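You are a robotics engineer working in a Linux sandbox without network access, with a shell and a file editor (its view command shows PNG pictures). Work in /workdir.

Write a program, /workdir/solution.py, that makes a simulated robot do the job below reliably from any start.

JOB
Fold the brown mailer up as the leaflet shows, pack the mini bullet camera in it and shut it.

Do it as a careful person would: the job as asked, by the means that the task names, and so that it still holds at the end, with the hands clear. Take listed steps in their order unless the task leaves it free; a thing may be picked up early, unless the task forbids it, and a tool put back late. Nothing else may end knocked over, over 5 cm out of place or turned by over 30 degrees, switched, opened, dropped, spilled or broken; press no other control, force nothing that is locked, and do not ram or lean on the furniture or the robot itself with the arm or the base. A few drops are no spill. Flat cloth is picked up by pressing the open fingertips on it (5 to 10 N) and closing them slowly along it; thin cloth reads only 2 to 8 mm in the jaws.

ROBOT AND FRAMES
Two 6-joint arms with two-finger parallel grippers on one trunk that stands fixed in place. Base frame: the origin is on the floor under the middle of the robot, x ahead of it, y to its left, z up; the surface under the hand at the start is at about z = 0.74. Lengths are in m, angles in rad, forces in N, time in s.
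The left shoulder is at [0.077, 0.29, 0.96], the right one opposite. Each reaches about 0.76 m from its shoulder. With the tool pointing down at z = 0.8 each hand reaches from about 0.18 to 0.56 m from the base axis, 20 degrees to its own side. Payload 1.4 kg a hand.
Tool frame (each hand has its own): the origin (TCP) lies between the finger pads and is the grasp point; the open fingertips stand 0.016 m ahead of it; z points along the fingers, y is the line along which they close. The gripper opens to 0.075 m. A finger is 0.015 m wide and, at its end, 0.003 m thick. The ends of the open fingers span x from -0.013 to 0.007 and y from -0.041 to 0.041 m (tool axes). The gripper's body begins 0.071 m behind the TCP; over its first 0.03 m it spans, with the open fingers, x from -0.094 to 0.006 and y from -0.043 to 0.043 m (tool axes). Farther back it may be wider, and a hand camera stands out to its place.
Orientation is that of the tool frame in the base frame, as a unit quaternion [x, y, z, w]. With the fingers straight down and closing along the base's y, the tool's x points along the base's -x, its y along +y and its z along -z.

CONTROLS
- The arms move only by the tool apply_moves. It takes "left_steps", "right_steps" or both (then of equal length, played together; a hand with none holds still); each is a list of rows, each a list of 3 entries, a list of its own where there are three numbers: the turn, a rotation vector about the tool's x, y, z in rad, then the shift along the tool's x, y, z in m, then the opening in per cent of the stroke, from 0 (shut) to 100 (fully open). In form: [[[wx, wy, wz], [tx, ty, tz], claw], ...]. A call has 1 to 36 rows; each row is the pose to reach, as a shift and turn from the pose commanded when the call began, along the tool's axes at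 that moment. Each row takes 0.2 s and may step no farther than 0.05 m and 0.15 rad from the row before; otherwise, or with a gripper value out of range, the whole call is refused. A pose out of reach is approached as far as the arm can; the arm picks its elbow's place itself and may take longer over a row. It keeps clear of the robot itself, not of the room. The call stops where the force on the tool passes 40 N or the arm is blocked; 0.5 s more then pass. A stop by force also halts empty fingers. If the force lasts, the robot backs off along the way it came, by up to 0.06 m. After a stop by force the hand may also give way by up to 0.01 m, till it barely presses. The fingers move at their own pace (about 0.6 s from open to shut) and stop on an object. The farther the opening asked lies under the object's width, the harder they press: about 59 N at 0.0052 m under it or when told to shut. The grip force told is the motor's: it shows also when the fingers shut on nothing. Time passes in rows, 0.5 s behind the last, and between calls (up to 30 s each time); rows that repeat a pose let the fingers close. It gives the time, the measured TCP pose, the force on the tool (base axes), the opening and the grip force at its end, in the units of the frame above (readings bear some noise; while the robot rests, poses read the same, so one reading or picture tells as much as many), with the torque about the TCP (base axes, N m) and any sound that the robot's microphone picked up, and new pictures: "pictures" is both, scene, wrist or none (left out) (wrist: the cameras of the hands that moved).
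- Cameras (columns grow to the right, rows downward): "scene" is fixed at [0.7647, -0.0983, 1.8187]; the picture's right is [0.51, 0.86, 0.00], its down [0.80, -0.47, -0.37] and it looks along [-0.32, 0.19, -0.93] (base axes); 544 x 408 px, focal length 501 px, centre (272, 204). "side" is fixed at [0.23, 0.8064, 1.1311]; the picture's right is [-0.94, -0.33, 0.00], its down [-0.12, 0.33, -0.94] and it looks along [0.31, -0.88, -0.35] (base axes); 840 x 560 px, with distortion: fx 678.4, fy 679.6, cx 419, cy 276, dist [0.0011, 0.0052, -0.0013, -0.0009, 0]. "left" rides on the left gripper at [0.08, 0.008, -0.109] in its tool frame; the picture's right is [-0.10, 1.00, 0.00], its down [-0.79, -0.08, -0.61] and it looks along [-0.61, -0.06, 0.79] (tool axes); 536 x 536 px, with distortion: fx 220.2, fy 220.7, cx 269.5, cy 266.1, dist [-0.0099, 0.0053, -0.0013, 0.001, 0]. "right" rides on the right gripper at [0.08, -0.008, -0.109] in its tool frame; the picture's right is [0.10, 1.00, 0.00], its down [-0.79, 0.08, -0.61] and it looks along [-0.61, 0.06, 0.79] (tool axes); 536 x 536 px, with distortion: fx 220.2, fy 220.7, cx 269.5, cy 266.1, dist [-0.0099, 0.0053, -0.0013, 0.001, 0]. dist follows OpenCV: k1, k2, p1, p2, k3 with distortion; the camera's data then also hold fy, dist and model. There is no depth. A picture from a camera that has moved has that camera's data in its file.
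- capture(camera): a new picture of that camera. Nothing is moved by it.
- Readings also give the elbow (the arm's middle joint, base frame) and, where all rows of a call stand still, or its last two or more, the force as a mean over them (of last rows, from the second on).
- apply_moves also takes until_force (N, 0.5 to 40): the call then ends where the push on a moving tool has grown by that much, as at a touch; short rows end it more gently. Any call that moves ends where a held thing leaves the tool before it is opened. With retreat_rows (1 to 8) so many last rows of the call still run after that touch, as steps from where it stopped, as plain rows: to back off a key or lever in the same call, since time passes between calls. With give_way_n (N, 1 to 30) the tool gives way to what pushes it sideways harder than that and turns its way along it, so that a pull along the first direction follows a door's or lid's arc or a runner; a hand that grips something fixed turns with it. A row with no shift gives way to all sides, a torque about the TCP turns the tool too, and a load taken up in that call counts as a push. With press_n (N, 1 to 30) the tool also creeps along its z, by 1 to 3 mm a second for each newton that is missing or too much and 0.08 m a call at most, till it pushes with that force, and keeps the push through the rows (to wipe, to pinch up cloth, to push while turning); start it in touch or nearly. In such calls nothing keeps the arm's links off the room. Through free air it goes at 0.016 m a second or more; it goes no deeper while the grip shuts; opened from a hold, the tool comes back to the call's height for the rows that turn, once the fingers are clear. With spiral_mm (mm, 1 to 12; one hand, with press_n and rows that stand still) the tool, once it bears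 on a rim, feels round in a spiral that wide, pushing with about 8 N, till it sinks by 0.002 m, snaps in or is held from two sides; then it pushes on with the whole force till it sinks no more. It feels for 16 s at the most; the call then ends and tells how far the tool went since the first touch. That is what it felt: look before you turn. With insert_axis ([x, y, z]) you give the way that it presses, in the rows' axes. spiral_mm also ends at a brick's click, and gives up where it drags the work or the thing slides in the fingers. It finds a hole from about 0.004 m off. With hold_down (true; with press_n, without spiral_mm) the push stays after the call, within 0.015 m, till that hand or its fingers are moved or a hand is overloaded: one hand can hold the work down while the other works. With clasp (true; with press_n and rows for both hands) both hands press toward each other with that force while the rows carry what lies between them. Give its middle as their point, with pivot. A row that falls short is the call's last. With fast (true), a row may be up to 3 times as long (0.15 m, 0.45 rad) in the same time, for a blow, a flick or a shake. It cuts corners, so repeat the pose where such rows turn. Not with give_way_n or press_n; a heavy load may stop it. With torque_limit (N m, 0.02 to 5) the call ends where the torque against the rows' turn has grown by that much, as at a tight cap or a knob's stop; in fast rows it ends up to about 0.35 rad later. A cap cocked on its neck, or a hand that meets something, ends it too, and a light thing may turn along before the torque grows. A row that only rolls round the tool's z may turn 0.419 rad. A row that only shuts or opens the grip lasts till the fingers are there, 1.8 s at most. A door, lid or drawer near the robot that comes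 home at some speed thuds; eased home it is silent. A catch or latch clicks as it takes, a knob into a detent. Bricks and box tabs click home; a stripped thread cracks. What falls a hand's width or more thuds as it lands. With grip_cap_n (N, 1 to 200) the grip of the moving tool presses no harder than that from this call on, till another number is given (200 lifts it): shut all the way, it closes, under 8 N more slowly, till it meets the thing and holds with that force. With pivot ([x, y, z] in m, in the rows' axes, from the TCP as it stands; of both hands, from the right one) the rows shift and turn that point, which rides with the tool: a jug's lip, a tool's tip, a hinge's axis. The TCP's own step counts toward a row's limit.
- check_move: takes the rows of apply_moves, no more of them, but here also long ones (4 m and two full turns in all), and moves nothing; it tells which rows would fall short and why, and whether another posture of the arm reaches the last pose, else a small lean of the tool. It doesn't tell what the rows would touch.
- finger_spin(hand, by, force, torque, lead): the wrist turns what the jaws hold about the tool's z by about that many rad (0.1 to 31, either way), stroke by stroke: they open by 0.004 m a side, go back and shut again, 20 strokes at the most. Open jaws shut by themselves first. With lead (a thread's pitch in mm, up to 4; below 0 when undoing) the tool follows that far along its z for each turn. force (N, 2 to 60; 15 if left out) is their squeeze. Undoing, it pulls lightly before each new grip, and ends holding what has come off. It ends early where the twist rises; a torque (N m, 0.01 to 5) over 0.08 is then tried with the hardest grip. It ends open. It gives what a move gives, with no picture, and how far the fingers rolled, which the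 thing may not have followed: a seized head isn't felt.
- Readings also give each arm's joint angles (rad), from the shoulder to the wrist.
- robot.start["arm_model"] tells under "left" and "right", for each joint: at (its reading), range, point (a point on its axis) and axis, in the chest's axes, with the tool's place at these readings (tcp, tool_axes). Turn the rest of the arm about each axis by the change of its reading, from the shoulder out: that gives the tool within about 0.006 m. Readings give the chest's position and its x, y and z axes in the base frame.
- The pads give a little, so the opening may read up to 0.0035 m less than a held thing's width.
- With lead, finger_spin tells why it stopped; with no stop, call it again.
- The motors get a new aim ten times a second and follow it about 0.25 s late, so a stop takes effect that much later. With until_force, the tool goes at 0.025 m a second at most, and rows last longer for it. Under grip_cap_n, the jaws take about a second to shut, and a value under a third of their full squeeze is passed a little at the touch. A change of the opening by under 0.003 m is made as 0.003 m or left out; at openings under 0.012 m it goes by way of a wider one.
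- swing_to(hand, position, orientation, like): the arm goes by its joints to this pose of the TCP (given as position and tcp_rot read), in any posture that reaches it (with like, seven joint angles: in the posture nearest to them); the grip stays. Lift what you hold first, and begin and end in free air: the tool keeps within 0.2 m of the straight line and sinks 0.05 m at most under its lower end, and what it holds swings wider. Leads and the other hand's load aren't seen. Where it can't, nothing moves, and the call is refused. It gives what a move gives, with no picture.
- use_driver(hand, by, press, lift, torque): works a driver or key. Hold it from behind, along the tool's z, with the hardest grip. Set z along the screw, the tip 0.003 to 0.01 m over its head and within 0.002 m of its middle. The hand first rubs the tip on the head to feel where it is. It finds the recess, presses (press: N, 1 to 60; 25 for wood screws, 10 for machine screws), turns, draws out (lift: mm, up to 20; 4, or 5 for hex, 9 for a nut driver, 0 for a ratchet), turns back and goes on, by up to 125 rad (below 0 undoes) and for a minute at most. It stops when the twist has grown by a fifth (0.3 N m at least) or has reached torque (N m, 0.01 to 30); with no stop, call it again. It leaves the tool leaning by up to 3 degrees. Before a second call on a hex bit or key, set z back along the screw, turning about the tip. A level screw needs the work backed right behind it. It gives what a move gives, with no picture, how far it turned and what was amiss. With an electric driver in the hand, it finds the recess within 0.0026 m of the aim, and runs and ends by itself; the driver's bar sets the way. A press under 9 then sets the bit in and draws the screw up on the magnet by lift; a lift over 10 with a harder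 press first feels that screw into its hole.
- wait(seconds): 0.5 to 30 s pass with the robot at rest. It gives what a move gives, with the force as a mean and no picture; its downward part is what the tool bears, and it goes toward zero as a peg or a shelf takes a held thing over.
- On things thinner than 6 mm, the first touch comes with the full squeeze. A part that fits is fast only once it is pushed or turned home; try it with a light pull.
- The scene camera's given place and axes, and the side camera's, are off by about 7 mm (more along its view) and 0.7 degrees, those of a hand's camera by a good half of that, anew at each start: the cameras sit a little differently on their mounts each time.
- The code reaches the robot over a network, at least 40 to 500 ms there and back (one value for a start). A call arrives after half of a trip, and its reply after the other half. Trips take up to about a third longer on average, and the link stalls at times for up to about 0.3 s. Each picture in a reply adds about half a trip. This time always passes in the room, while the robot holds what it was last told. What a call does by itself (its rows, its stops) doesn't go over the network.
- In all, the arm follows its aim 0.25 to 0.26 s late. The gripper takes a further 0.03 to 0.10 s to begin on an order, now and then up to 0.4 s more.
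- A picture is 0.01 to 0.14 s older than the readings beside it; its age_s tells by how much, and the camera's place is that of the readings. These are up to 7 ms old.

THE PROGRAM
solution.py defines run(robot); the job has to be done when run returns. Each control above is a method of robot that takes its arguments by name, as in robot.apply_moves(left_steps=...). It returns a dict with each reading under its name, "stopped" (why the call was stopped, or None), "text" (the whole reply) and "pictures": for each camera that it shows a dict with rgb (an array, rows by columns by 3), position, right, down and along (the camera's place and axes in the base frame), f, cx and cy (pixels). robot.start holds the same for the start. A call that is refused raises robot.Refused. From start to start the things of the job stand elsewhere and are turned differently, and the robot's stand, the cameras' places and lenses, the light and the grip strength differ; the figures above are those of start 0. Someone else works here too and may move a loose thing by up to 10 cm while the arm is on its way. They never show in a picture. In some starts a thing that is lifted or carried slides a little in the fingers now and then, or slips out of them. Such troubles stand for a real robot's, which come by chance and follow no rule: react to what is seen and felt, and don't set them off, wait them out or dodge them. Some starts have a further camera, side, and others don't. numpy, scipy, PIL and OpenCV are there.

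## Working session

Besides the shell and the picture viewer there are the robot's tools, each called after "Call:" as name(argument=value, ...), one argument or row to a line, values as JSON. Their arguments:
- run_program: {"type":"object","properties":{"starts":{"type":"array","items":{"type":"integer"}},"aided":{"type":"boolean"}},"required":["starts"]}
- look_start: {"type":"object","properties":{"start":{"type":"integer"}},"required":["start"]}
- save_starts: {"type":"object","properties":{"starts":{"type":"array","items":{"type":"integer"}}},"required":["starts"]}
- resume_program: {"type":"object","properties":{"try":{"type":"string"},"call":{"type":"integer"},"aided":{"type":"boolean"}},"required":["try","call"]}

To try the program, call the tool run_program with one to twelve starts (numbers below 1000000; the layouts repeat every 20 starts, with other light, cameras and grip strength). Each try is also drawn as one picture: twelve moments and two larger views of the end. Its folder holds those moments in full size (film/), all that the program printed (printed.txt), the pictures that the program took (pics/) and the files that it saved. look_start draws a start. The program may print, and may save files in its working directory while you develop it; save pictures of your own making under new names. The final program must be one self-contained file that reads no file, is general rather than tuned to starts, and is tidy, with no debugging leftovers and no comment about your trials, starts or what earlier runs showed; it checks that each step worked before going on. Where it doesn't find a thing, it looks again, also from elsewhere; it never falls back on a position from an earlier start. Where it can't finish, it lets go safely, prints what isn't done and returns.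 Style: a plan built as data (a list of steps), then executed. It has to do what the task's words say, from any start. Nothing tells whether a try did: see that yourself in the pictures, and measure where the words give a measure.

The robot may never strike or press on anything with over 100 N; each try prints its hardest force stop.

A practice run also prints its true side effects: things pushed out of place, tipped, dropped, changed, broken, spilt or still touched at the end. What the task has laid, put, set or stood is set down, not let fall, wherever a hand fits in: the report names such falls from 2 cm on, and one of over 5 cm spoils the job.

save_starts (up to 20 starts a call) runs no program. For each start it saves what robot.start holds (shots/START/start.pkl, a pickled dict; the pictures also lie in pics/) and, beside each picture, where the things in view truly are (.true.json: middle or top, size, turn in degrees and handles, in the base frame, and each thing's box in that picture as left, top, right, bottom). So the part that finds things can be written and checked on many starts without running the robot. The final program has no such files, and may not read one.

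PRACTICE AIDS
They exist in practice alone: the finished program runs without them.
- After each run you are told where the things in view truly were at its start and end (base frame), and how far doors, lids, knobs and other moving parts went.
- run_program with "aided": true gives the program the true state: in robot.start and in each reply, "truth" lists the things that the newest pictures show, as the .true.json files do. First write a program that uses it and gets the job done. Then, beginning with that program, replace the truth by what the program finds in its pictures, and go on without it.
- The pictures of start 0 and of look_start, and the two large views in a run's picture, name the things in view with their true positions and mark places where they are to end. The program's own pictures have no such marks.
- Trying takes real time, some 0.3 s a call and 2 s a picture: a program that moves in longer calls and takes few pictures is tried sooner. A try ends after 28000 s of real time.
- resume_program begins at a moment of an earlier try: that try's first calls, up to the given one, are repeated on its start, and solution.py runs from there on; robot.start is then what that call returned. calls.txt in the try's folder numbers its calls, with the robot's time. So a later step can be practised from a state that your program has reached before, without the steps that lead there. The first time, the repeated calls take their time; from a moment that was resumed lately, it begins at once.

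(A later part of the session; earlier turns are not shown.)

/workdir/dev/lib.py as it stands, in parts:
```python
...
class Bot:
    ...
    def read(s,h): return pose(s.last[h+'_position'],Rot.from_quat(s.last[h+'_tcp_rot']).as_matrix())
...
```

```bash
cd /workdir && cat src/d_steps.py
```

```text
# ---------------------------------------------------------------- the hands' ways

FINGER = 3.0        # the thickness of a fingertip
CAP = 10
BLADE = np.vstack([np.linspace((tip, y, 16), (root, 2 * y, -71), 40) for tip, root in [(5, 6), (-9, -60)] for y in (-FINGER, FINGER)])


def stance(lean=0.0, tilt=0.0, roll=90.0, azimuth=0.0):
    """The hand leans toward the azimuth and tilts to the right of it; with a roll of +-90 its jaws close along the azimuth."""
    return turn(z=azimuth) @ turn(y=lean) @ turn(x=tilt) @ turn(z=roll)


def steps_between(first, last, step):
    return np.linspace(first, last, int(np.ceil(abs(last - first) / step)) + 1)


def pinch_ways(mailer, name, along, flip, lean, dip, tilt=0.0, press=23.0):
    """Bends a flap up with one hand: one fingertip stands behind the crease, the other takes the edge, and the hand rolls."""
    crease, length, angle = mailer.crease(name), PANELS[name].length, mailer.angles[name]
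    inset = min(STROKE - 7 - length * cos(angle), 28)
    level = -dip if length * sin(angle) < 6 else 2

    def pinch(roll, width, push=0.0, lift=0.0):
        return aim(crease, (-inset, along, CARD / 2 + lift), stance(-roll, tilt, 90 * flip), width, flip, (0, 0, -push))

    depth = length * sin(angle - max(level, -2)) - inset * sin(level)
    rolling = []
    for roll in [*np.arange(level, 4, 0.8), *steps_between(4, lean, 3)]:
        slope = np.degrees(np.arcsin(min((depth + inset * sin(roll)) / length, 0.8)))
        rolling.append(pinch(roll, length * cos(slope) + inset * cos(roll), press - max(roll, 0) / 6).opened(0))
    return {'above': [pinch(level, STROKE, lift=20 + length * sin(angle))],
            'land': [pinch(level, STROKE, press)],
            'shut': rolling[:1], 'roll': rolling[1:], 'unroll': [pinch(lean / 2, STROKE, 14)],
            'leave': [pinch(0, STROKE, 4), pinch(0, STROKE, lift=length + 10)]}


@dataclass
class Grip:
    """How a hand holds a panel by its edge: where its fingertips are, and how it is tilted in the panel's plane."""
    side: str
    panel: str
    out: float
    along: float = 0.0
    tilt: float = 0.0
    flip: int = 1

    def on(self, mailer, width=0.0, press=0.0, moment=np.zeros(3)):
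        face = mailer.face(self.panel)
        return aim(face, (self.out, self.along, 0), stance(90, self.tilt, 90 * self.flip), width,
                   force=face[2, :3] * -press, moment=moment @ face[:3, :3])


def bearing(state, name, out, along, attitude, push=0.0, width=0.0, finger=0):
    """A finger bears on a flap's outer face, its tip behind the point (out, along); `attitude` is in the mailer's frame."""
    face = state.face(name)
    point = place(inverse(state.frame) @ face, (out, along, 0))
    tool = aim(state.frame, point, attitude, width, finger).tool
    blade = place(inverse(face) @ tool, BLADE * (1, 0.5 if finger else 1, 1) + (0, finger * (width + FINGER) / 2, 0))
    low, high = PANELS[name].bounds
    over = np.all((blade[:, :2] > low) & (blade[:, :2] < high), axis=1)
    tool = shift(*-face[:3, 2] * (blade[over, 2].max() + CARD / 2)) @ tool
    tool = shift(z=max(0, TABLE_Z + 6 - place(tool, TIP)[2])) @ tool
    force = face[:3, 2] * push
    return Aim(tool, width, force, np.cross(tool[:3, :3] @ (TIP + (0, finger * width / 2, 0)), force))


def hold_ways(mailer, side, u, v, tilt=30.0, lean=0.0, press=25.0):
    """The shut fingers press the floor down, from the hand's own side."""
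    s = SIDES[side]

    def at(push=0.0):
        return aim(mailer.frame, (u, s * v, CARD), stance(lean, -s * tilt, -90 * s), force=(0, 0, -push))

    return {'above': [at().moved(z=70).drawn_back(20)], 'land': [at(press)], 'leave': [at(), at().moved(z=70).drawn_back(30)]}


def raise_ways(mailer, station, final, angle, tilt, flip):
    """Raises the back wall by its left ear: the mailer slides to its station, then the ear straightens as the wall comes over."""
    name = 'left back ear'
    grip = Grip('left', name, 27, -4, tilt, flip)

    def at(wall, part=1.0):
        state = mailer.toward(station, part).folded({'back wall': wall, name: np.interp(wall, (36, 92), (angle, 0))})
        return grip.on(state, press=wall / 15, moment=-state.crease('back wall')[:3, 1] * 1.5 * mailer.spring('back wall', wall))

    sliding = [at(np.interp(part, (0, 1), (mailer.angles['back wall'], 36)), part) for part in np.linspace(0, 1, 7)]
    upright = mailer.toward(station, 1).folded({'back wall': 77, name: 16})
    easing = [grip.on(upright.folded({'back wall': wall, name: (118 - wall) / 3}), press=wall / 30) for wall in (118, 104, 90, 78)]
    easing += [grip.on(upright.toward(final, part)) for part in (0.5, 1)]
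    reach, opened = Aim(sliding[0].tool, 64), Aim(easing[-1].tool, 30)
    return {'above': [reach.moved(z=50)], 'reach': [reach], 'shut': sliding[:1], 'slide': sliding[1:],
            'rise': [at(wall) for wall in steps_between(42, 104, 6)], 'over': [at(wall) for wall in steps_between(110, 130, 7)],
            'ease': easing, 'open': [opened], 'leave': [opened.drawn_back(45), opened.drawn_back(45).moved(-90, 50, 15)]}


def front_wall_ways(mailer, side, along=48, tilt=22):
    """Pushes the lifted front wall up and over, and presses it down so far that it stays upright."""
    name, s = 'front wall', SIDES[side]

    def at(angle, push=True):
        attitude = stance(np.interp(angle, (30, 70, 130), (-27, -12, -5)), -s * tilt, -90 * s)
        state = mailer.folded({name: angle})
        goal = bearing(state, name, np.interp(angle, (25, 60), (47, 41)), -s * along, attitude)
        force = state.face(name)[:3, 2] * max(mailer.spring(name, angle), 0) / 46 - (0, 0, np.interp(angle, (130, 158), (0, 14)))
        return goal.pushing(force * push)

    first, outward = at(mailer.angles[name]), mailer.crease(name)[:3, 0]
    last = at(88, False).moved(*14 * outward)
    return {'above': [first.moved(*12 * outward + (0, 0, 40))], 'reach': [first.moved(*12 * outward), first.moved(*3 * outward)],
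            'sweep': [at(angle) for angle in steps_between(mailer.angles[name], 158, 7)[1:]],
            'leave': [at(angle, False) for angle in (145, 130, 115, 100)] + [last, last.moved(z=45)]}


def nudge_ways(mailer, side, angle):
    """Pushes the front wall to an angle near its own, from the inside or from the outside."""
    s = SIDES[side]
    inward = 1 if angle > mailer.angles['front wall'] else -1

    def at(wall, clear=0.0):
        face = mailer.folded({'front wall': wall}).face('front wall')
        u, _, z = place(inverse(mailer.frame) @ face, (52, 0, 0))
        return aim(mailer.frame, (u - inward * (6 + clear), s * 45, z - 10), stance(-8, -s * 22, -90 * s))

    first = at(mailer.angles['front wall'], 14)
    return {'above': [first.moved(z=45)], 'reach': [first], 'sweep': [at(angle).pushing(mailer.frame[:3, 0] * 3 * inward)],
            'leave': [first, first.moved(z=45)]}


EAR_STANCE = {'back': ((-12, -28, -28), (42, 36, 5), (0, 0, 0)), 'front': ((-12, -5, 0), (30, 34, 30), (90, 90, 90))}


def ear_ways(mailer, side, wall, most=157):
    """Sweeps an ear round to the inner face of its wall, pushing low so that the wall stays where it is."""
    name, s, back = f'{side} {wall} ear', SIDES[side], 1 if wall == 'back' else -1

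    def at(angle, push=True):
        force = push * max(mailer.spring(name, angle), 0) / 30
        lean, tilt, roll = (np.interp(angle, (0, 60, 150), keys) for keys in EAR_STANCE[wall])
        height = np.interp(angle, (40, 110), (8 if wall == 'back' else -4, -7))
        return bearing(mailer.folded({name: angle}), name, 36, -s * back * height, stance(lean, -s * tilt, -s * roll), force)

    first, last = at(mailer.angles[name]), at(75, False)
    behind = first.moved(*-15 * mailer.face(name)[:3, 2])
    clear = last.moved(*mailer.frame[:3, 1] * s * 12)
    return {'above': [behind.drawn_back(70)], 'reach': [behind, first],
            'sweep': [at(angle) for angle in steps_between(mailer.angles[name], most, 10)[1:]],
            'leave': [at(angle, False) for angle in (135, 115, 95)] + [clear, clear.drawn_back(60)]}


def tipped(mailer, side, angle):
    """The mailer, tipped about the edge of its floor on that side."""
    s = SIDES[side]
    return Mailer(mailer.frame @ shift(y=s * 93) @ turn(x=-s * angle) @ shift(y=-s * 93), mailer.angles)


def upright_ways(mailer, side, press=20.0):
    """Takes a folded back ear and presses it down on the floor, which holds the mailer and keeps its back wall upright."""
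    name, s = f'{side} back ear', SIDES[side]
    grip = Grip(side, name, 28, -s * 2, s * 48, -s)
    reach = grip.on(mailer, 36)
    walls = steps_between(mailer.angles['back wall'], 91, 8)
    states = [mailer.folded({'back wall': wall, name: ear}) for wall, ear in zip(walls, np.linspace(mailer.angles[name], 86, len(walls)))]
    rising = [grip.on(state, press=push) for state, push in zip(states, np.linspace(3, press, len(walls)))]
    opened = grip.on(states[-1], 30)
    return {"above": [reach.drawn_back(45)], "reach": [reach], "shut": rising[:1], 'rise': rising[1:],
            'tip': [grip.on(tipped(states[-1], side, 9), press=8)], 'level': rising[-1:],
            'open': [opened], 'leave': [opened.drawn_back(60)]}


def roll_ways(mailer, side, u=-8.0):
    """Lifts a side by its inner wall and rolls it over the ears; the jaws open round it on the way and squeeze it home."""
    s = SIDES[side]
    names = [f'{side} {part}' for part in ('outer wall', 'wall top', 'inner wall')]
    rest = [mailer.angles[name] for name in names]

    def at(angles, out, lean, tilt, width, push):
        state = mailer.folded(dict(zip(names, np.maximum(angles, rest))))
        return bearing(state, names[2], out, -s * u, stance(-lean, -s * tilt, 0), push, width, -s)

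    keys = np.array(ROLL)
    path = [at(key[:3], *key[3:]) for key in keys]
    outward = s * mailer.frame[:3, 1]
    first = path[0]
    opened = Aim(path[-1].tool, 34)
    return {'above': [first.moved(*40 * outward + (0, 0, 40))], 'reach': [first.moved(*40 * outward), first],
            'sweep': path[1:-4], 'squeeze': path[-4:], 'open': [opened], 'leave': [opened.drawn_back(70)]}


ROLL = [  # the three creases; where the finger bears; lean, tilt, opening; push
    (12, 6, 6, 35, 5, 42, 0, 0), (24, 7, 7, 39, 8, 42, 0, 1), (36, 7, 7, 41, 11, 42, 0, 1.5), (48, 7, 7, 41, 14, 40, 0, 1.5),
    (60, 7, 7, 40, 18, 38, 0, 1.5), (72, 7, 7, 39, 22, 36, 0, 1.5), (84, 7, 7, 38, 26, 34, 0, 1.5), (92, 10, 10, 38, 30, 32, 10, 2),
    (92, 28, 12, 38, 32, 32, 35, 2), (92, 46, 12, 38, 32, 30, 56, 2), (92, 64, 12, 38, 32, 28, 58, 2), (91, 82, 12, 38, 32, 24, 56, 2),
    (90, 92, 24, 39, 32, 18, 50, 2), (90, 92, 42, 40, 32, 12, 41, 2), (90, 92, 58, 42, 32, 6, 31, 2),
    (90, 90, 72, 43, 32, 2, 23, 2), (90, 90, 84, 43, 32, 0, 14, 0)]


def carry_states(mailer, station, limit=np.inf):
    """The mailer on its way to another place, never farther out than `limit`."""
    distance, angle = gap(mailer.frame, mailer.toward(station, 1).frame)
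    states = [mailer.toward(station, part) for part in steps_between(0, 1, 1 / max(distance / 30, angle / 8, 1))]
    return [Mailer(shift(x=min(0, limit - state.corners()[:, 0].max())) @ state.frame, state.angles) for state in states]


class Job:
    def pinch_up(self, side, name, along, lean=38, flips=(-1, 1), tilts=(0, -10, 10, -20, 20)):
        arms = self.arms
        for dip in (4, 6.5, 2.5):
            ways = easiest(side, partial(pinch_ways, self.mailer, name, along, lean=lean, dip=dip), tilt=tilts, flip=flips)
            arms.travel(side, *ways['above'], 60)
            higher = arms.press(side, *ways['land'])
            ways = {key: [replace(goal, tool=shift(z=higher) @ goal.tool) for goal in way] for key, way in ways.items()}
            self.say(side, 'land %.1f' % higher)
            arms.move(side, ways['shut'], pace=100, rest=3, grip=CAP)
            caught = arms.width(side) > 30
            self.say(side, 'shut')
            if caught:
                arms.move(side, ways['roll'])
                self.say(side, 'roll', (90, 5, (0, 0, 50), .35))
                caught = arms.width(side) > 25
                arms.move(side, ways['unroll'], pace=30)
            arms.move(side, ways['leave'], pace=30)
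            self.look()
            if caught:
                return
        raise Trouble(f'the {name} does not come up')

    def drag_ways(self, station, limit, angle, tilt, flip=-1):
        name = 'left back ear'
        grip = Grip('left', name, (4 + 20 * cos(angle)) / sin(angle), 6, tilt, flip)
        taken = self.mailer.folded({name: angle})
        open_hand = grip.on(taken, 40)
        outward = taken.crease(name)[:3, 0] * 35
        states = carry_states(taken, station, limit)
        bends = np.linspace(taken.angles[name], 98, len(states))
        carried = [grip.on(state.folded({name: bend}), press=3) for state, bend in zip(states, bends)]
        return {'above': [open_hand.moved(*outward + (0, 0, 45))], 'reach': [open_hand.moved(*outward), open_hand],
                'shut': [grip.on(taken, press=1)], 'carry': carried,
                'open': [grip.on(states[-1].folded({name: 65}), 50)], 'leave': [grip.on(states[-1].folded({name: 65}), 50).drawn_back(70)]}

    def drag(self, station):
        arms, side = self.arms, 'left'
        limit = self.mailer.corners()[:, 0].max() + 5
        ways = easiest(side, partial(self.drag_ways, station, limit), angle=(45, 55), tilt=(0, -10, 10, -20, 20, -30, 30), flip=(-1, 1))
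        arms.travel(side, *ways['above'], 60)
        arms.move(side, ways['reach'], pace=12)
        self.say(side, 'reach', (0, 10, (84, 110, 30), .2))
        arms.move(side, ways['shut'], pace=100, rest=3, grip=200)
        self.say(side, 'shut', (0, 10, (84, 110, 30), .2))
        arms.move(side, ways['carry'])
        self.say(side, 'carried', (200, 25))
        arms.move(side, ways['open'] + ways['leave'])
        self.say(side, 'free')

    def raise_back(self, station, final):
        arms, side = self.arms, 'left'
        ways = easiest(side, partial(raise_ways, self.mailer, station, final), angle=(70,), tilt=(42,), flip=(-1,))
        print(why(side, ways))
        arms.travel(side, *ways['above'], 70)
        arms.move(side, ways['reach'], pace=12)
        arms.move(side, ways['shut'], pace=100, rest=3, grip=200)
        self.say(side, 'shut', (90, 10, (84, 110, 50), .35))
        rest = self.mailer.angles['back wall']
        arms.move(side, ways['slide'])
        self.say(side, 'slid')
        hold = hold_ways(self.mailer, 'right', -28, -10, 25, -10, 20)
        arms.travel('right', *hold['above'], 70)
        arms.press('right', *hold['land'])
        arms.move(side, ways['rise'])
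        self.say(side, 'half', (150, 30, (54, 60, 80), .45))
        arms.move('right', [hold['leave'][0], hold['leave'][0].moved(-30, -40, 70), hold['leave'][0].moved(-50, -150, 120)])
        arms.move(side, ways['over'])
        arms.settle(side, 16, 2)
        self.say(side, 'raised', (-10, 20, (54, 60, 80), .45))
        arms.move(side, ways['ease'])
        arms.move(side, ways['open'], rest=3)
        arms.move(side, ways['leave'])
        self.say(side, 'free', (-10, 20, (54, 60, 80), .45))

    def hold(self, side, u, v, **how):
        self.held = hold_ways(self.mailer, side, u, v, **how)
        self.arms.travel(side, *self.held['above'], 90)
        self.arms.press(side, *self.held['land'])

    def let_go(self, side):
        self.arms.move(side, self.held['leave'], pace=30)
        self.arms.travel(side, self.held['leave'][-1].moved(-20, 130 * SIDES[side], 50))

    def sweep(self, side, ways, view=None, most=12):
        arms = self.arms
        if ease(side, sum(ways.values(), [])) < 0.5: print('TIGHT', why(side, ways))
        arms.travel(side, *ways['above'], 80)
        arms.move(side, ways['reach'], pace=15)
        arms.move(side, ways['sweep'])
        if most: arms.settle(side, most)
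        if 'squeeze' in ways:
            self.say(side, 'round')
            arms.move(side, ways['squeeze'], rest=2, grip=200)
        self.say(side, 'swept', view)
        arms.move(side, ways['leave'], pace=25)
        self.say(side, 'free')

    def upright(self, side):
        arms = self.arms
        self.held = ways = upright_ways(self.mailer, side)
        print(why(side, ways))
        arms.travel(side, *ways['above'], 90)
        arms.move(side, ways['reach'], pace=12)
        arms.move(side, ways['shut'], pace=100, rest=3, grip=200)
        self.say(side, 'shut')
        arms.move(side, ways['rise'])
        self.say(side, 'upright', (-100, 15, (0, -90, 80), .45))

    def roll(self, side):
        arms = self.arms
        ways = roll_ways(self.mailer, side)
        print(why(side, ways))
        view = (178, 8, (0, 90 * SIDES[side], 60), .3)
        arms.travel(side, *ways['above'], 80)
        arms.move(OTHER[side], self.held['tip'], pace=10)
        arms.move(side, ways['reach'], pace=15)
        self.say(side, 'under', view)
        arms.move(OTHER[side], self.held['level'], pace=10)
        self.say(side, 'level', view)
        for part in (ways['sweep'][:3], ways['sweep'][3:7], ways['sweep'][7:10], ways['sweep'][10:], ways['squeeze'][:2], ways['squeeze'][2:]):
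            arms.move(side, part, pace=10, grip=30)
            self.say(side, 'roll', view)
        arms.move(side, [arms.arm[side].aim.opened(0)], rest=3, grip=200)
        self.say(side, 'squeezed', view)
        arms.move(side, ways['open'], rest=2)
        arms.move(side, ways['leave'])
        self.say(side, 'free', view)
```

```bash
cd /workdir && cat dev/truthjob.py dev/build.py dev/off.py dev/h.py dev/x1.py dev/x4.py dev/x10.py dev/x9.py dev/crop.py dev/mont.py dev/mc.py; cat dev/sim.py
```

```text
def why(side,ways):
    o=[]
    for k,p in ways.items():
        Q=np.array([sum(motor_joints(side,g)) for g in p]); M=np.minimum(Q-LOWER,UPPER-Q); i,j=np.unravel_index(M.argmin(),M.shape)
        o.append('%s[%d] j%d%s %.2f r%.0f'%(k,i,j+1,'+' if UPPER[j]-Q[i,j]<Q[i,j]-LOWER[j] else '-',M[i,j],min(map(room,p))))
    return ' | '.join(o)
def short(n): return ''.join(w[0] for w in n.split())
def fmt(v,d=0): return ' '.join('%.*f'%(d,x) for x in np.ravel(v)).replace('-0 ','0 ')
class TruthJob(Job):
    cams=['scene','side']
    def __init__(s,robot):
        s.arms=Arms(robot); s.robot=robot; s.mailer=Mailer(np.eye(4)); s.sim=type(robot).__name__=='Sim'; s.verbose=True; s.take(robot.start)
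        if s.sim:
            mv=s.arms.move
            def move(*a,**k):
                mv(*a,**k)
                if s.arms.reading['text']: print('   !!',s.arms.reading['text'])
            s.arms.move=move
    def take(s,r):
        for t in r['truth']:
            n=t['name'].replace('brown mailer ','')
            if n=='brown mailer': s.mailer.frame=shift(*np.multiply(t['centre'][:2],1000),TABLE_Z)@turn(z=t['yaw']+90)
            elif 'now' in t: s.mailer.angles[n]=t['now']
            elif 'camera' in n: s.item=t
    def look(s,side=None,*a,**k):
        for c in s.cams: s.take(s.robot.capture(camera=c))
    def mark(s,name):
        if s.sim: return
        import pickle
        st={'n':s.robot.n,'frame':s.mailer.frame,'angles':s.mailer.angles,'arm':{h:{**vars(a),'aim':vars(a.aim)} for h,a in s.arms.arm.items()}}
        pickle.dump(st,open('state_%s.pkl'%name,'wb')); print('MARK',name,'call',s.robot.n)
    def restore(s,st):
        s.robot.n=st['n']; s.mailer=Mailer(st['frame'],st['angles'])
        for h,a in s.arms.arm.items(): vars(a).update(st['arm'][h]); a.aim=Aim(**a.aim)
    def say(s,side,label='',snap=None):
        s.look(side); a=s.arms; I=inverse(s.mailer.frame); T=I@a.tool(side); C=I@a.arm[side].aim.tool; r=a.reading
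        print(label,'| tip',fmt(place(T,TIP)),'err',fmt(place(T,TIP)-place(C,TIP)),'| F',fmt(I[:3,:3]@r.get(side+'_mean force',r[side+'_contact_force'])),'w %.0f g %.0f |'%(a.width(side),r[side+'_grip_force']),
              ' '.join('%s=%.0f'%(short(n),v) for n,v in s.mailer.angles.items() if abs(v)>.7),'| box',fmt([*s.mailer.frame[:2,3],heading(s.mailer.frame)]))
        if s.sim and s.verbose and s.robot.touch(): print('      ',s.robot.touch())
        if s.sim and snap is not None: s.robot.snap(*snap)
class Counted:
    def __init__(s,r): s.r=r; s.n=0; s.log=[]; s.J=None; s.start=r.start; s.Refused=r.Refused
    def __getattr__(s,k):
        f=getattr(s.r,k)
        def g(**a):
            s.n+=1; o=f(**a)
            s.log.append(dict(n=s.n,k=k,a=a,o={x:y for x,y in o.items() if x!='pictures'},arm={h:dict(cmd=m.commanded,aim=vars(m.aim),off=m.offsets) for h,m in s.J.arms.arm.items()} if s.J else None))
            for w in('click','thud','crack','sound'):
                if w in o['text']: print('   HEARD',[l for l in o['text'].split('\n') if w in l]); break
            return o
        return g
DQ0={'left':np.radians([.53,-.51,1.55,-3.38,.29,1.2]),'right':np.radians([-.13,-.19,1.42,-1.93,-.68,-1.91])}
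def run(robot):
    import pickle
    J=TruthJob(Counted(robot)); J.robot.J=J
    for h in SIDES: J.arms.arm[h].offsets=DQ0[h]; a=J.arms.arm[h]; a.aim=Aim(J.arms.tool(h),a.aim.width)
    if STATE: J.restore(pickle.loads(STATE))
    try: go(J)
    except (Trouble,robot.Refused) as e: print('TROUBLE',str(e)[:600])
    finally: pickle.dump(J.robot.log,open('log.pkl','wb'))
"""build.py exp.py [state.pkl]: makes an aided dev solution.py"""
import sys,glob,py_compile
st=open(sys.argv[2],'rb').read() if len(sys.argv)>2 else None
open('/workdir/solution.py','w').write('\n\n'.join(open(f).read() for f in sorted(glob.glob('/workdir/src/*.py'))+['/workdir/dev/truthjob.py',sys.argv[1]])+'\nSTATE=%r\n'%st)
py_compile.compile('/workdir/solution.py',doraise=True)
"""off.py exp.py: runs go(J) on the stand-in"""
exec(open('/workdir/dev/h.py').read()); SETUP=((401,100,10),{}); exec(open(sys.argv[1]).read())
S,J=start(*SETUP[0],SETUP[1]); J.verbose='-v' in sys.argv
try: go(J)
except Trouble as e: print('TROUBLE',e)
if S.shots: S.sheet()
"""Harness: loads src/*.py into one namespace with the stand-in."""
import sys,copy,pickle,glob,time,numpy as np
SIMNS={}; exec(open('/workdir/dev/sim.py').read(),SIMNS)
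for _f in sorted(glob.glob('/workdir/src/*.py')): exec(compile(open(_f).read(),_f,'exec'),globals())
exec(open('/workdir/dev/truthjob.py').read())
def start(x,y,yaw,sets={},**kw):
    S=SIMNS['Sim'](SIMNS['pose']([x/1e3,y/1e3,.74],SIMNS['Rz'](yaw)),sets,**kw); return S,TruthJob(S)
LAY=[(401,100,10),(338,140,-38),(272,145,-11),(380,175,27),(336,168,12),(297,50,-5),(384,150,22),(422,157,32),(282,57,-18),(405,43,27),(301,111,16),(365,201,10),(325,133,-12),(249,291,-17),(415,76,-34),(379,108,-35),(341,141,-12),(399,140,35),(321,131,30),(349,166,5)]
def mailer_at(x,y,yaw,ang={}): return Mailer(shift(x,y,TABLE_Z)@turn(z=yaw)).folded(ang)
def flat(w): return [g for v in w.values() for g in v]
def rank(side,make,n=3,**ch):
    R=[]
    for v in product(*ch.values()):
        p=flat(make(**dict(zip(ch,v)))); R.append((round(ease(side,p),1),round(reach_margin(side,p),2),round(min(map(room,p))),v))
    return sorted(R,key=lambda r:-r[0])[:n]
def go(J):
    J.look()
    J.pinch_up('left','left back ear',6)
    J.mark('pinched')
    J.drag((350,80,42))
    J.mark('dragged')
    J.raise_back((355,30,0))
    J.mark('back')
def go(J):
    J.look()
    for i in range(2): J.pinch_up('left','front wall',-40,33,(1,)); print(J.mailer.angles['front wall'])
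    J.arms.travel('left',J.arms.arm['left'].aim.moved(0,100,30))
    J.hold('right',15,40)
    J.look()
    J.sweep('left',front_wall_ways(J.mailer,'left'),(90,15,(0,0,70),.4))
    J.mark('front')
    for w in('front','back'):
        J.sweep('left',ear_ways(J.mailer,'left',w),(150,50,(0,40,50),.4))
    J.arms.travel('left',J.arms.arm['left'].aim.moved(-40,130,30))
    J.let_go('right'); J.mark('leftears')
SETUP=((419,11,-6),{'left back ear':19,'back wall':70})
SETUP=((422,11,-12),{'front wall':69,'back wall':58,'left back ear':20})
def ears(J,side):
    s=SIDES[side]
    for w in('front','back'): J.sweep(side,ear_ways(J.mailer,side,w,{'front':148,'back':160}[w]))
def park(J,side):
    J.arms.travel(side,J.arms.arm[side].aim.moved(-40,SIDES[side]*130,30))
    J.let_go(OTHER[side])
def go(J):
    J.look()
    if J.sim: J.hold('right',15,40)
    J.held=hold_ways(J.mailer,'right',15,40)
    J.mailer.angles['front wall']=55
    J.sweep('left',front_wall_ways(J.mailer,'left'),None,24)
    J.sweep('left',nudge_ways(J.mailer,'left',64),None,0)
    ears(J,'left'); park(J,'left'); J.mark('leftears')
    J.hold('left',15,50); ears(J,'right'); J.sweep('right',nudge_ways(J.mailer,'right',98),None,0); park(J,'right'); J.mark('ears')
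    J.upright('right'); J.mark('upright')
    J.roll('left'); J.mark('rolled')
SETUP=((420,11,-9),{'front wall':89,'back wall':52,'left front ear':88,'right front ear':84,'left back ear':82,'right back ear':87})
def go(J):
    J.look()
    J.upright('right') if J.sim else setattr(J,'held',upright_ways(J.mailer,'right'))
    J.roll('left'); J.mark('rolled')
"""crop.py run cam x y z half zoom idx... : crops pictures round a base point (mm)"""
import sys,json,glob,numpy as np,cv2
run,cam=sys.argv[1:3]; P=np.array(sys.argv[3:6],float)/1e3; half=int(sys.argv[6]); zoom=float(sys.argv[7]); cols=int(sys.argv[8])
F=sorted(glob.glob(f'/workdir/runs/{run}_*/pics/*_{cam}.png')); idx=[int(i) for i in sys.argv[9:]] or range(len(F)); O=[]
for i in idx:
    j=json.load(open(F[i][:-4]+'.json')); d=P-j['position']; z=d@j['along']; u=j['cx']+j['f']*(d@j['right'])/z; v=j['cy']+j['f']*(d@j['down'])/z
    im=cv2.warpAffine(cv2.imread(F[i]),np.array([[zoom,0,(half-u)*zoom],[0,zoom,(half*.8-v)*zoom]]),(int(2*half*zoom),int(1.6*half*zoom)),flags=cv2.INTER_CUBIC)
    im=(255*(im/255.)**.75).astype('u1'); cv2.putText(im,F[i][-12:-4],(3,12),0,.4,(0,255,255)); O.append(im)
O+=[O[0]*0]*(-len(O)%min(cols,len(O))); cv2.imwrite('/workdir/dev/m.png',np.vstack([np.hstack(O[i:i+cols]) for i in range(0,len(O),cols)]))
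import sys
from PIL import Image, ImageDraw
def mont(files,out,cols=3,scale=1.0,gamma=0.8):
    ims=[]
    for f in files:
        im=Image.open(f).convert('RGB').point(lambda v:255*(v/255)**gamma)
        if scale!=1: im=im.resize((int(im.width*scale),int(im.height*scale)),Image.LANCZOS)
        ImageDraw.Draw(im).text((4,4),f.split('/')[-1],fill=(255,255,0)); ims.append(im)
    w=max(i.width for i in ims);h=max(i.height for i in ims)
    cols=min(cols,len(ims))
    W=Image.new('RGB',(w*cols,h*((len(ims)+cols-1)//cols)))
    for i,im in enumerate(ims): W.paste(im,((i%cols)*w,(i//cols)*h))
    W.save(out)
if __name__=='__main__': mont(sys.argv[3:],'/workdir/dev/m.png',int(sys.argv[1]),float(sys.argv[2]))
"""mc.py exp.py [n]: runs go(J) on the stand-in under perception errors; prints result(J)"""
import io,contextlib,multiprocessing as mp,sys,os
os.environ['OMP_NUM_THREADS']=os.environ['OPENBLAS_NUM_THREADS']='1'
exec(open('/workdir/dev/h.py').read()); ERR=4; CASES=[{}]
def result(J): return ' '.join('%s=%.0f'%(short(n),v) for n,v in J.mailer.angles.items() if abs(v)>3)
exec(open(sys.argv[1]).read())
def one(a):
    case,i=a; globals().update(case); r=np.random.default_rng(i); e=r.uniform(-1,1,3)*[ERR,ERR,ERR/2]*(i>0)
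    S,J=start(*SETUP[0],SETUP[1],err=SIMNS['pose'](np.r_[e[:2],0]/1e3,SIMNS['Rz'](r.uniform(-1.5,1.5)*(i>0))),mu=r.uniform(.7,1.2) if i else 1); J.verbose=False
    global TABLE_Z; TABLE_Z=740+e[2]; J.look()
    o=io.StringIO(); t=''
    with contextlib.redirect_stdout(o):
        try: go(J)
        except Trouble as x: t=' TROUBLE %s'%x
    J.look(); hits={w for l in o.getvalue().split('\n') if '!!' in l for w in [l[10:]]}
    return '%s e=%s | %s%s %s'%(case or '',fmt(e),result(J),t,' HIT '+max(hits,key=len) if hits else '')
with mp.Pool(2) as p:
    for l in p.imap(one,[(c,i) for c in CASES for i in range(int(sys.argv[2]) if len(sys.argv)>2 else 4)]): print(l,flush=True)
"""Offline stand-in for the robot and the mailer, built from measurements."""
import numpy as np, mujoco, cv2, pickle
exec(open('/workdir/dev/lib.py').read())
TH=2.8
def panels():
    P=[('floor',None,None,None,0,[(-54,-93.3),(54,-93.3),(54,93.3),(-54,93.3)]),
       ('front wall','floor',(-54,0),(0,1),180,[(-54,-90),(-54,90),(-112,90),(-112,-90)]),
       ('back wall','floor',(54,0),(0,-1),180,[(54,-90),(54,90),(112,90),(112,-90)]),
       ('lid','back wall',(112,0),(0,-1),164,[(112,-82),(112,82),(216.6,82),(216.6,-82)]),
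       ('tuck flap','lid',(216.6,0),(0,-1),156,[(216.6,78),(250,77),(262,72),(267.5,60),(267.5,-60),(262,-72),(250,-77),(216.6,-78)])]
    for n,s in(('left',1),('right',-1)):
        m=lambda L:[(u,v*s) for u,v in L]
        for e,t in(('front',-1),('back',1)):
            P.append((f'{n} {e} ear',e+' wall',(83*t,90*s),(s,0),53,m([(57*t,90),(110*t,90),(110*t,113),(95*t,138),(60*t,138),(57*t,135)])))
        P+=[(n+' outer wall','floor',(0,93.3*s),(s,0),110,m([(-55,93.3),(55,93.3),(55,151.3),(-55,151.3)])),
            (n+' wall top',n+' outer wall',(0,151.3*s),(s,0),102,m([(-51,151.3),(51,151.3),(51,158),(-51,158)])),
            (n+' inner wall',n+' wall top',(0,158*s),(s,0),102,m([(-51,158),(51,158),(48,213),(-48,213)])),
            (n+' lid wing','lid',(162,82*s),(s,0),96,m([(114,82),(120,101),(136,119),(160,131),(193,131),(210,82)]))]
    return P
PAN=panels()
def f(v): return ' '.join('%.6g'%x for x in np.ravel(v))
def build(B,mu,thick):
    A=[];ch={}
    for p in PAN: ch.setdefault(p[1],[]).append(p)
    def body(p):
        n,par,piv,ax,L,poly=p; V=[(u/1e3,v/1e3,z/1e3) for u,v in poly for z in(0,TH)]
        A.append(f'<mesh name="{n}" vertex="{f(V)}"/>')
        j='<freejoint/>' if par is None else f'<joint name="{n}" pos="{f([piv[0]/1e3,piv[1]/1e3,TH/2e3])}" axis="{f([*ax,0])}" range="-3.1 3.1" stiffness="1" damping="{.00004*L}" armature="2e-5"/>'
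        at='' if par else f'pos="{f(B[:3,3])}" quat="{f(np.roll(Rot.from_matrix(B[:3,:3]).as_quat(),1))}"'
        return f'<body name="{n}" {at}>{j}<geom name="{n}" type="mesh" mesh="{n}" density="170" rgba=".8 .6 .35 1"/>'+''.join(body(c) for c in ch.get(n,[]))+'</body>'
    box=body(PAN[0]); arms='';act='';eq=''
    for s in(1,-1):
        V=[(x,s*y,z) for x,z,t in[(.005,.016,.003),(-.009,.016,.003),(-.06,-.071,thick),(.006,-.071,thick)] for y in(0,t)]
        A.append(f'<mesh name="fin{s}" vertex="{f(V)}"/>')
    for h in('left','right'):
        P,Ax,T0=CH[h]; x=''; b=2 if h=='left' else 4
        G=f'contype="{b}" conaffinity="{7-b}" rgba=".3 .3 .35 1" mass="0"'
        geo=['',f'<geom type="capsule" size=".035" fromto="{f([*P[1],*P[2]])}" {G}/>',f'<geom type="capsule" size=".03" fromto="{f([*(P[2]+[.03,0,.06]),*P[3]])}" {G}/>',f'<geom type="capsule" size=".033" fromto="{f([*P[3],*(P[4]-[.02,0,0])])}" {G}/>','','']
        for j in range(6):
            x+=f'<body name="{h}{j}" gravcomp="1"><inertial pos="{f(P[min(j+1,5)] if j<5 else P[5]-[0,0,.04])}" mass="{[.2,1.2,.9,.45,.35,.5][j]}" diaginertia=".001 .001 .001"/><joint name="{h}{j}" pos="{f(P[j])}" axis="{f(Ax[j])}" ref="{ZERO[j]}" armature="{.032 if j<3 else .0018}" frictionloss="{BAND[j]*KP[j]}" solreffriction=".004 1" solimpfriction=".999 .9999 .001"/>'+geo[j]
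            act+=f'<position joint="{h}{j}" kp="{KP[j]}" kv="{5 if j<3 else 1}"/>'
        x+=f'<body name="{h} hand" pos="{f(T0[:3,3])}" quat="0 0 1 0"><geom name="{h} body" type="box" pos="-.044 0 -.086" size=".05 .043 .015" {G}/><geom name="{h} motor" type="cylinder" size=".034" fromto="-.044 0 -.1 -.044 0 -.16" {G}/><geom name="{h} stalk" type="capsule" size=".006" fromto="-.02 0 -.12 .08 0 -.12" {G}/><geom name="{h} cam" type="sphere" size=".018" pos=".088 0 -.118" {G}/>'
        for s in(1,-1):
            x+=f'<body gravcomp="1"><inertial pos="0 0 0" mass=".05" diaginertia="1e-5 1e-5 1e-5"/><joint name="{h}f{s}" type="slide" axis="0 {s} 0" range="0 .0375" armature=".5"/><geom name="{h} finger{"A" if s>0 else "B"}" type="mesh" mesh="fin{s}" priority="1" solimp=".9995 .9999 .0002" friction="{mu}" {G}/></body>'
        arms+=x+'</body>'*7
        act+=f'<position joint="{h}f1" kp="45000" kv="300" forcerange="-118 118"/>'; eq+=f'<joint joint1="{h}f1" joint2="{h}f-1" solref=".004 1"/>'
    return f'''<mujoco><compiler angle="radian"/><option timestep=".001" integrator="implicitfast" cone="elliptic" impratio="10"><flag multiccd="enable"/></option>
<default><geom friction=".35" solref=".004 1" solimp=".98 .999 .0005" contype="1" conaffinity="7"/></default><asset>{''.join(A)}</asset>
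<worldbody><geom name="table" type="plane" pos="0 0 .74" size="2 2 .1" friction=".5" rgba=".9 .9 .85 1"/><geom name="platform" type="box" pos="0 0 .855" size=".16 .45 .035" contype="1" conaffinity="1" rgba=".2 .2 .2 1"/>{box}{arms}</worldbody><actuator>{act}</actuator><equality>{eq}</equality></mujoco>'''
class Sim:
    class Refused(Exception): pass
    def __init__(s,B,sets={},mu=.8,keep=.63,k=3.2,thick=.006,err=np.eye(4)):
        s.m=m=mujoco.MjModel.from_xml_string(build(B,mu,thick)); s.d=d=mujoco.MjData(m); s.keep=keep; s.err=err
        s.names=[p[0] for p in PAN[1:]]; s.j=np.array([m.joint(n).id for n in s.names]); s.a=m.jnt_qposadr[s.j]; s.k=np.array([p[4] for p in PAN[1:]])*k/1e3
        x=np.radians([sets.get(n,0) for n in s.names]); d.qpos[s.a]=x; s.rest=x/1.12; s.anch=x+s.rest*.04
        m.jnt_stiffness[s.j]=4*s.k; s.top=np.where(np.abs(x)>.01,np.abs(x)/keep+.3,0); s.cmd={}; s.q={}; s.claw={}; s.cap={}; s.shots=[]; s.lock={}
        s.qa={h:[m.joint(f'{h}{j}').qposadr[0] for j in range(6)] for h in CH}
        for i,h in enumerate(CH):
            s.q[h]=np.array([.3,.265,1.524,1.347,1.559,.3]); s.cmd[h]=fk(h,s.q[h]); d.qpos[s.qa[h]]=s.q[h]; d.ctrl[7*i:7*i+7]=[*s.q[h],.0375]; s.claw[h]=100; s.cap[h]=59
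            for t in(1,-1): d.joint(f'{h}f{t}').qpos=.0375
        s.run(.3,{h:s.q[h] for h in CH}); s.start=s.reply()
    def run(s,t,goal):
        m,d=s.m,s.d; n=int(round(t/.005)); y=np.radians(17.2)
        for i in range(n):
            for k,h in enumerate(CH):
                q=s.q[h]+(goal[h]-s.q[h])*(i+1)/n; d.ctrl[7*k:7*k+6]+=(q-d.ctrl[7*k:7*k+6])*.05
                v=.0002 if s.cap[h]<59 else .0003; c=d.ctrl[7*k+6]; now=d.joint(h+'f1').qpos[0]
                d.ctrl[7*k+6]=max(c+np.clip((s.claw[h]*.000375 if s.claw[h]>0 else -.003)-c,-v,v),now-s.cap[h]*2/45000)
            x=d.qpos[s.a]; s.rest=np.minimum(np.maximum(s.rest,s.keep*(x-y)/1.12),np.maximum((x+1.07*y)/.88,x+y)); b=np.abs(s.rest)*.04+1e-4
            s.top=np.maximum(s.top,np.maximum(np.abs(x),y)); m.jnt_stiffness[s.j]=4*s.k*y/(s.top-s.keep*(s.top-y)/1.12+.12*s.keep*(s.top-y)/1.12)*np.interp(s.top,(y,2.2),(1,.6))
            s.anch=np.clip(s.anch,x-b,x+b); m.qpos_spring[s.a]=(s.rest+3*s.anch)/4
            for h in CH:
                ids=[s.names.index(f'{h} {n}') for n in('outer wall','wall top','inner wall')]; a=x[ids]
                e=np.array([93.3,1.4])+sum(L*np.array([np.cos(t),np.sin(t)]) for L,t in zip((58,6.7,55),np.cumsum(a)))
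                if abs(e[0]-86.6)<2 and e[1]<6: s.lock[h]=1
                if h in s.lock: m.qpos_spring[s.a[ids]]=np.pi/2; m.jnt_stiffness[s.j[ids]]=10
            mujoco.mj_step(m,d,5)
        s.q=dict(goal)
    def apply_moves(s,left_steps=None,right_steps=None,grip_cap_n=None,pictures=None):
        S={h:r for h,r in(('left',left_steps),('right',right_steps)) if r}; C=dict(s.cmd)
        for h in S:
            if grip_cap_n: s.cap[h]=min(59,grip_cap_n)
        for i in range(len(next(iter(S.values())))):
            g=dict(s.q)
            for h in S:
                w,t,c=S[h][i]; s.cmd[h]=C[h]@pose(t,rv(w)); g[h]=ik(h,s.cmd[h],s.q[h]); s.claw[h]=c
            s.run(.2,g); s.watch()
        s.run(.7,s.q); return s.reply()
    bad=()
    def watch(s):
        for a,b,F,p in s.contacts():
            if any(k in a+b for k in('body','motor','stalk','cam','platform','?')) or(a[:4]!=b[:4] and 'finger' in a and 'finger' in b): s.bad=tuple({*s.bad,a+'/'+b})
    def contacts(s):
        o=[];F=np.zeros(6)
        for i,c in enumerate(s.d.contact):
            mujoco.mj_contactForce(s.m,s.d,i,F)
            if F[0]>.02: o.append((s.m.geom(c.geom1).name or '?',s.m.geom(c.geom2).name or '?',c.frame.reshape(3,3).T@F[:3],c.pos.copy()))
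        return o
    def box(s): b=s.d.body('floor'); return pose(b.xpos,b.xmat.reshape(3,3))
    def touch(s):
        I=inv(s.box()); D={}
        for a,b,F,p in s.contacts():
            if a=='table' and 'finger' not in b: continue
            D.setdefault((a,b),[]).append((F,p))
        sh=lambda n:''.join(w[0] for w in n.split())+(n[-1] if 'finger' in n else '')
        return '; '.join('%s>%s @%s F%s'%(sh(a),sh(b),f(np.round(ap(I,np.mean([p for F,p in v],0))*1e3)),f(np.round(I[:3,:3]@sum(F for F,p in v),1)+0)) for(a,b),v in D.items())
    def reply(s):
        r={'t':s.d.time,'stopped':None,'text':'','pictures':{}}
        for k,h in enumerate(CH):
            q=s.d.qpos[s.qa[h]]; T,J=fk(h,q,True); F=-np.linalg.solve(J.T,KP*(s.q[h]-q))
            r.update({h+'_position':T[:3,3],h+'_tcp_rot':Rot.from_matrix(T[:3,:3]).as_quat(),h+'_joint angles':np.insert(q,2,0),h+'_width':2*s.d.joint(h+'f1').qpos[0],h+'_grip_force':max(0,-s.d.actuator_force[7*k+6]/2),h+'_contact_force':F[:3],h+'_ft_torque':F[3:]})
        B=s.box()@s.err; r['truth']=[{'name':'brown mailer','centre':B[:3,3],'yaw':np.degrees(np.arctan2(B[1,0],B[0,0]))-90}]+[{'name':n,'now':np.degrees(s.d.qpos[a])} for n,a in zip(s.names,s.a)]
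        if s.bad: r['text']='HIT '+' '.join(s.bad); s.bad=()
        return r
    def capture(s,camera): return s.reply()
    def wait(s,seconds): s.run(min(seconds,1),s.q); return s.reply()
    def snap(s,az=200,el=25,at=(0,0,60),span=.42,n=300):
        B=s.box(); c=ap(B,np.array(at)/1e3); a,e=np.radians([az,el]); back=B[:3,:3]@[np.cos(a)*np.cos(e),np.sin(a)*np.cos(e),np.sin(e)]; D=1.5
        r=np.cross([0,0,1],back); r/=np.linalg.norm(r); dn=np.cross(r,back); g=(np.arange(n)-n/2)/n*span/D; X,Y=np.meshgrid(g,g)
        V=(-back+X[...,None]*r+Y[...,None]*dn).reshape(-1,3); ids=np.zeros(n*n,'i4'); dist=np.zeros(n*n); N=np.zeros(n*n*3)
        s.m.geom_group[s.m.geom('platform').id]=1
        mujoco.mj_multiRay(s.m,s.d,c+back*D,V.ravel(),np.array([1,0,0,0,0,0],'u1'),1,-1,ids,dist,N,n*n,10.)
        im=s.m.geom_rgba[ids,:3]*(.55+.45*np.abs(N.reshape(-1,3)@(.5*back+[0,0,.6]+.3*r)))[:,None]; im[ids<0]=1; im=im.reshape(n,n,3); I=ids.reshape(n,n)
        im[(I!=np.roll(I,1,0))|(I!=np.roll(I,1,1))]*=.4; s.shots.append((np.clip(im,0,1)*255).astype('u1')[...,::-1])
    def sheet(s,cols=4):
        S=s.shots+[s.shots[0]*0]*(-len(s.shots)%min(cols,len(s.shots))); cv2.imwrite('/workdir/dev/m.png',np.vstack([np.hstack(S[i:i+cols]) for i in range(0,len(S),cols)]))
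```

View /workdir/start0/pics/000_scene.png

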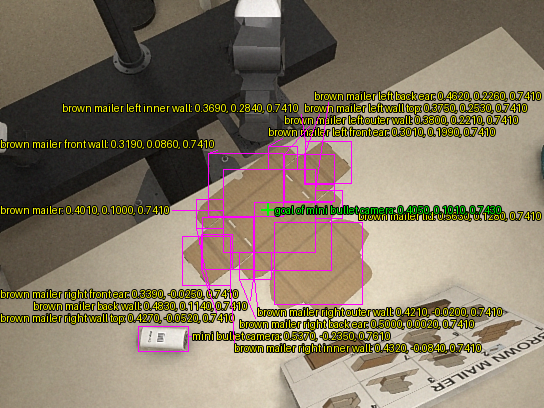

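```bash
cd /workdir && python - <<'E'
s=open('src/d_steps.py').read()
a=s.index("    (12, 6, 6, 35, 5, 42, 0, 0)"); b=s.index("def carry_states")
s=s[:a]+'''    (12, 6, 6, 35, 5, 42, 0, 0), (24, 7, 7, 36, 8, 42, 0, 1), (36, 7, 7, 37, 11, 42, 0, 1), (48, 7, 7, 37, 14, 40, 0, 1),
    (60, 7, 7, 37, 18, 38, 0, 1), (72, 7, 7, 36, 22, 36, 0, 1), (84, 7, 7, 35, 26, 34, 0, 1), (92, 10, 10, 34, 30, 32, 10, 2),
    (92, 28, 12, 35, 32, 32, 35, 2), (92, 46, 12, 36, 32, 30, 56, 2), (92, 64, 12, 37, 32, 28, 58, 2), (91, 82, 12, 38, 32, 24, 56, 2),
    (90, 92, 24, 39, 32, 18, 50, 2), (90, 92, 42, 40, 32, 12, 41, 2), (90, 92, 58, 42, 32, 6, 31, 2),
    (90, 90, 72, 43, 32, 2, 23, 2), (90, 90, 84, 43, 32, 0, 14, 0)]


'''+s[b:]
open('src/d_steps.py','w').write(s)
E
python dev/off.py dev/x9.py; cat runs/037_start0/printed.txt | cut -c1-220; python dev/build.py dev/x9.py runs/037_start0/state_upright.pkl
```

```text
above[0] j4+ 0.22 r168 | reach[0] j4+ 0.38 r123 | shut[0] j4+ 0.39 r123 | rise[0] j4+ 0.63 r43 | tip[0] j3+ 0.74 r37 | level[0] j3+ 0.83 r43 | open[0] j3+ 0.90 r43 | leave[0] j3+ 0.83 r36
shut | tip 57 -91 39 err 0 0 -4 | F 3 1 4 w 2 g 59 | fw=89 bw=44 l=-1 lfe=88 lbe=82 rfe=84 rbe=87 | box 420 11 -9
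upright | tip 27 -92 28 err 1 0 -4 | F 7 6 14 w 2 g 59 | fw=89 bw=92 lfe=88 lbe=82 low=-1 rfe=84 rbe=85 | box 421 12 -10
above[0] j4+ 0.45 r91 | reach[0] j4+ 0.55 r51 | sweep[0] j4+ 0.71 r69 | squeeze[0] j3+ 0.90 r57 | open[0] j3+ 0.95 r57 | leave[0] j3+ 0.86 r48
under | tip -28 195 16 err 0 -1 0 | F 8 5 -2 w -3 g 36 | fw=89 bw=91 lfe=88 lbe=82 rfe=84 rbe=80 row=8 | box 423 8 -15
level | tip -24 198 14 err 1 2 -2 | F 7 5 -2 w -3 g 35 | fw=89 bw=92 lfe=88 lbe=82 low=5 lwt=10 liw=9 rfe=84 rbe=81 | box 422 9 -15
roll | tip -20 160 82 err 1 2 2 | F 7 5 -0 w -2 g 30 | fw=89 bw=92 lfe=88 lbe=88 low=34 lwt=28 liw=11 rfe=84 rbe=82 | box 420 10 -15
roll | tip -17 79 100 err -1 -6 3 | F 6 2 0 w 10 g 0 | fw=89 bw=92 l=-1 lfe=89 lbe=89 low=89 lwt=24 liw=9 llw=-4 rfe=84 rbe=81 | box 422 11 -15
roll | tip -15 75 61 err -4 0 -3 | F 0 2 6 w 58 g 0 | fw=89 bw=92 l=-2 lfe=89 lbe=89 low=90 lwt=69 liw=13 llw=-3 rfe=84 rbe=80 | box 423 11 -16
roll | tip -17 75 37 err -2 3 -2 | F 1 1 6 w 50 g 0 | fw=89 bw=92 lfe=89 lbe=89 low=87 lwt=79 liw=44 rfe=84 rbe=79 | box 422 11 -17
roll | tip -16 82 24 err 1 7 1 | F -6 2 4 w 31 g 1 | fw=89 bw=92 lfe=89 lbe=89 low=88 lwt=77 liw=76 rfe=84 rbe=78 | box 421 13 -18
   !! HIT right body/right lid wing
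roll | tip -17 93 21 err 1 8 4 | F -7 6 5 w 15 g 9 | fw=89 bw=92 l=-1 lfe=89 lbe=89 low=90 lwt=70 liw=111 rfe=84 rbe=78 | box 420 13 -18
squeezed | tip -17 90 21 err -5 2 4 | F -7 8 8 w 9 g 59 | fw=89 bw=92 l=-1 lfe=90 lbe=90 low=91 lwt=69 liw=112 rfe=84 rbe=81 | box 417 10 -15
   !! HIT right body/right lid wing
   !! HIT right body/right lid wing
free | tip -49 81 76 err 0 1 0 | F 6 -1 -2 w 34 g 0 | fw=89 bw=92 l=-4 lfe=88 lbe=88 low=45 lwt=40 liw=61 rfe=84 rbe=77 rlw=-3 | box 415 14 -18
above[0] j4+ 0.51 r158 | reach[0] j4+ 0.63 r128 | shut[0] j4+ 0.64 r128 | rise[4] j3+ 0.83 r43 | tip[0] j3+ 0.74 r37 | level[0] j3+ 0.83 r43 | open[0] j3+ 0.90 r43 | leave[0] j3+ 0.82 r36
shut | tip 50 -93 41 err -1 -2 -3 | F -1 1 5 w 2 g 59 | fw=88 bw=53 l=-1 lfe=90 lbe=82 lwt=1 llw=-8 rfe=86 rbe=86 | box 422 10 -10
upright | tip 18 -98 25 err -8 -6 -8 | F 1 1 16 w 2 g 59 | fw=88 bw=90 l=-1 lfe=90 lbe=82 lwt=1 llw=-8 rfe=86 rbe=84 | box 423 10 -11
MARK upright call 192
above[0] j4+ 0.42 r91 | reach[0] j4+ 0.52 r51 | sweep[0] j4+ 0.67 r68 | squeeze[0] j3+ 0.92 r65 | open[0] j3+ 0.98 r65 | leave[0] j3+ 0.90 r51
under | tip -11 196 14 err -3 1 -2 | F 4 4 -2 w 0 g 0 | fw=88 bw=91 l=-1 lfe=90 lbe=82 lwt=1 llw=-8 rfe=86 rbe=84 row=8 | box 423 9 -11
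level | tip -11 195 14 err -3 1 -2 | F 3 2 -0 w 0 g 0 | fw=88 bw=91 l=-1 lfe=90 lbe=82 low=12 lwt=7 liw=6 llw=-8 rfe=86 rbe=84 row=1 | box 423 10 -11
roll | tip -9 162 76 err -1 3 -6 | F 3 3 -2 w 0 g 0 | fw=88 bw=91 l=-1 lfe=90 lbe=84 low=24 lwt=39 liw=12 llw=-8 rfe=86 rbe=85 row=1 | box 423 10 -11
roll | tip -8 77 99 err -2 -5 3 | F 3 1 0 w 10 g 0 | fw=88 bw=91 l=-1 lfe=90 lbe=89 low=83 lwt=32 liw=8 llw=-8 rfe=86 rbe=85 row=1 | box 423 10 -10
roll | tip -1 77 61 err -3 -3 -0 | F 1 1 4 w 50 g 1 | fw=88 bw=91 l=-1 lfe=90 lbe=90 low=90 lwt=60 liw=12 llw=-8 rfe=86 rbe=86 row=1 | box 421 9 -10
roll | tip -1 80 43 err -1 1 1 | F 1 0 4 w 45 g 1 | fw=88 bw=91 l=-1 lfe=90 lbe=89 low=86 lwt=94 liw=18 llw=-8 rfe=86 rbe=86 row=1 | box 421 9 -10
roll | tip 1 80 39 err 4 -3 7 | F -4 0 3 w 29 g 1 | fw=88 bw=91 l=-1 lfe=89 lbe=89 low=88 lwt=89 liw=49 llw=-8 rfe=86 rbe=86 row=1 | box 421 9 -10
roll | tip 2 85 36 err 6 -6 10 | F -3 3 7 w 16 g 28 | fw=88 bw=91 l=-1 lfe=90 lbe=90 low=90 lwt=87 liw=49 llw=-8 rfe=86 rbe=86 row=1 | box 421 9 -10
squeezed | tip 2 85 36 err 7 -6 10 | F -3 3 6 w 16 g 27 | fw=88 bw=91 l=-1 lfe=90 lbe=90 low=90 lwt=86 liw=49 llw=-8 rfe=86 rbe=86 row=1 | box 421 9 -10
free | tip -41 89 84 err 1 -1 -1 | F 3 -1 -1 w 34 g 0 | fw=88 bw=91 l=-1 lfe=90 lbe=90 low=90 lwt=84 liw=44 llw=-8 rfe=86 rbe=86 row=1 | box 421 9 -10
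MARK rolled call 225
```

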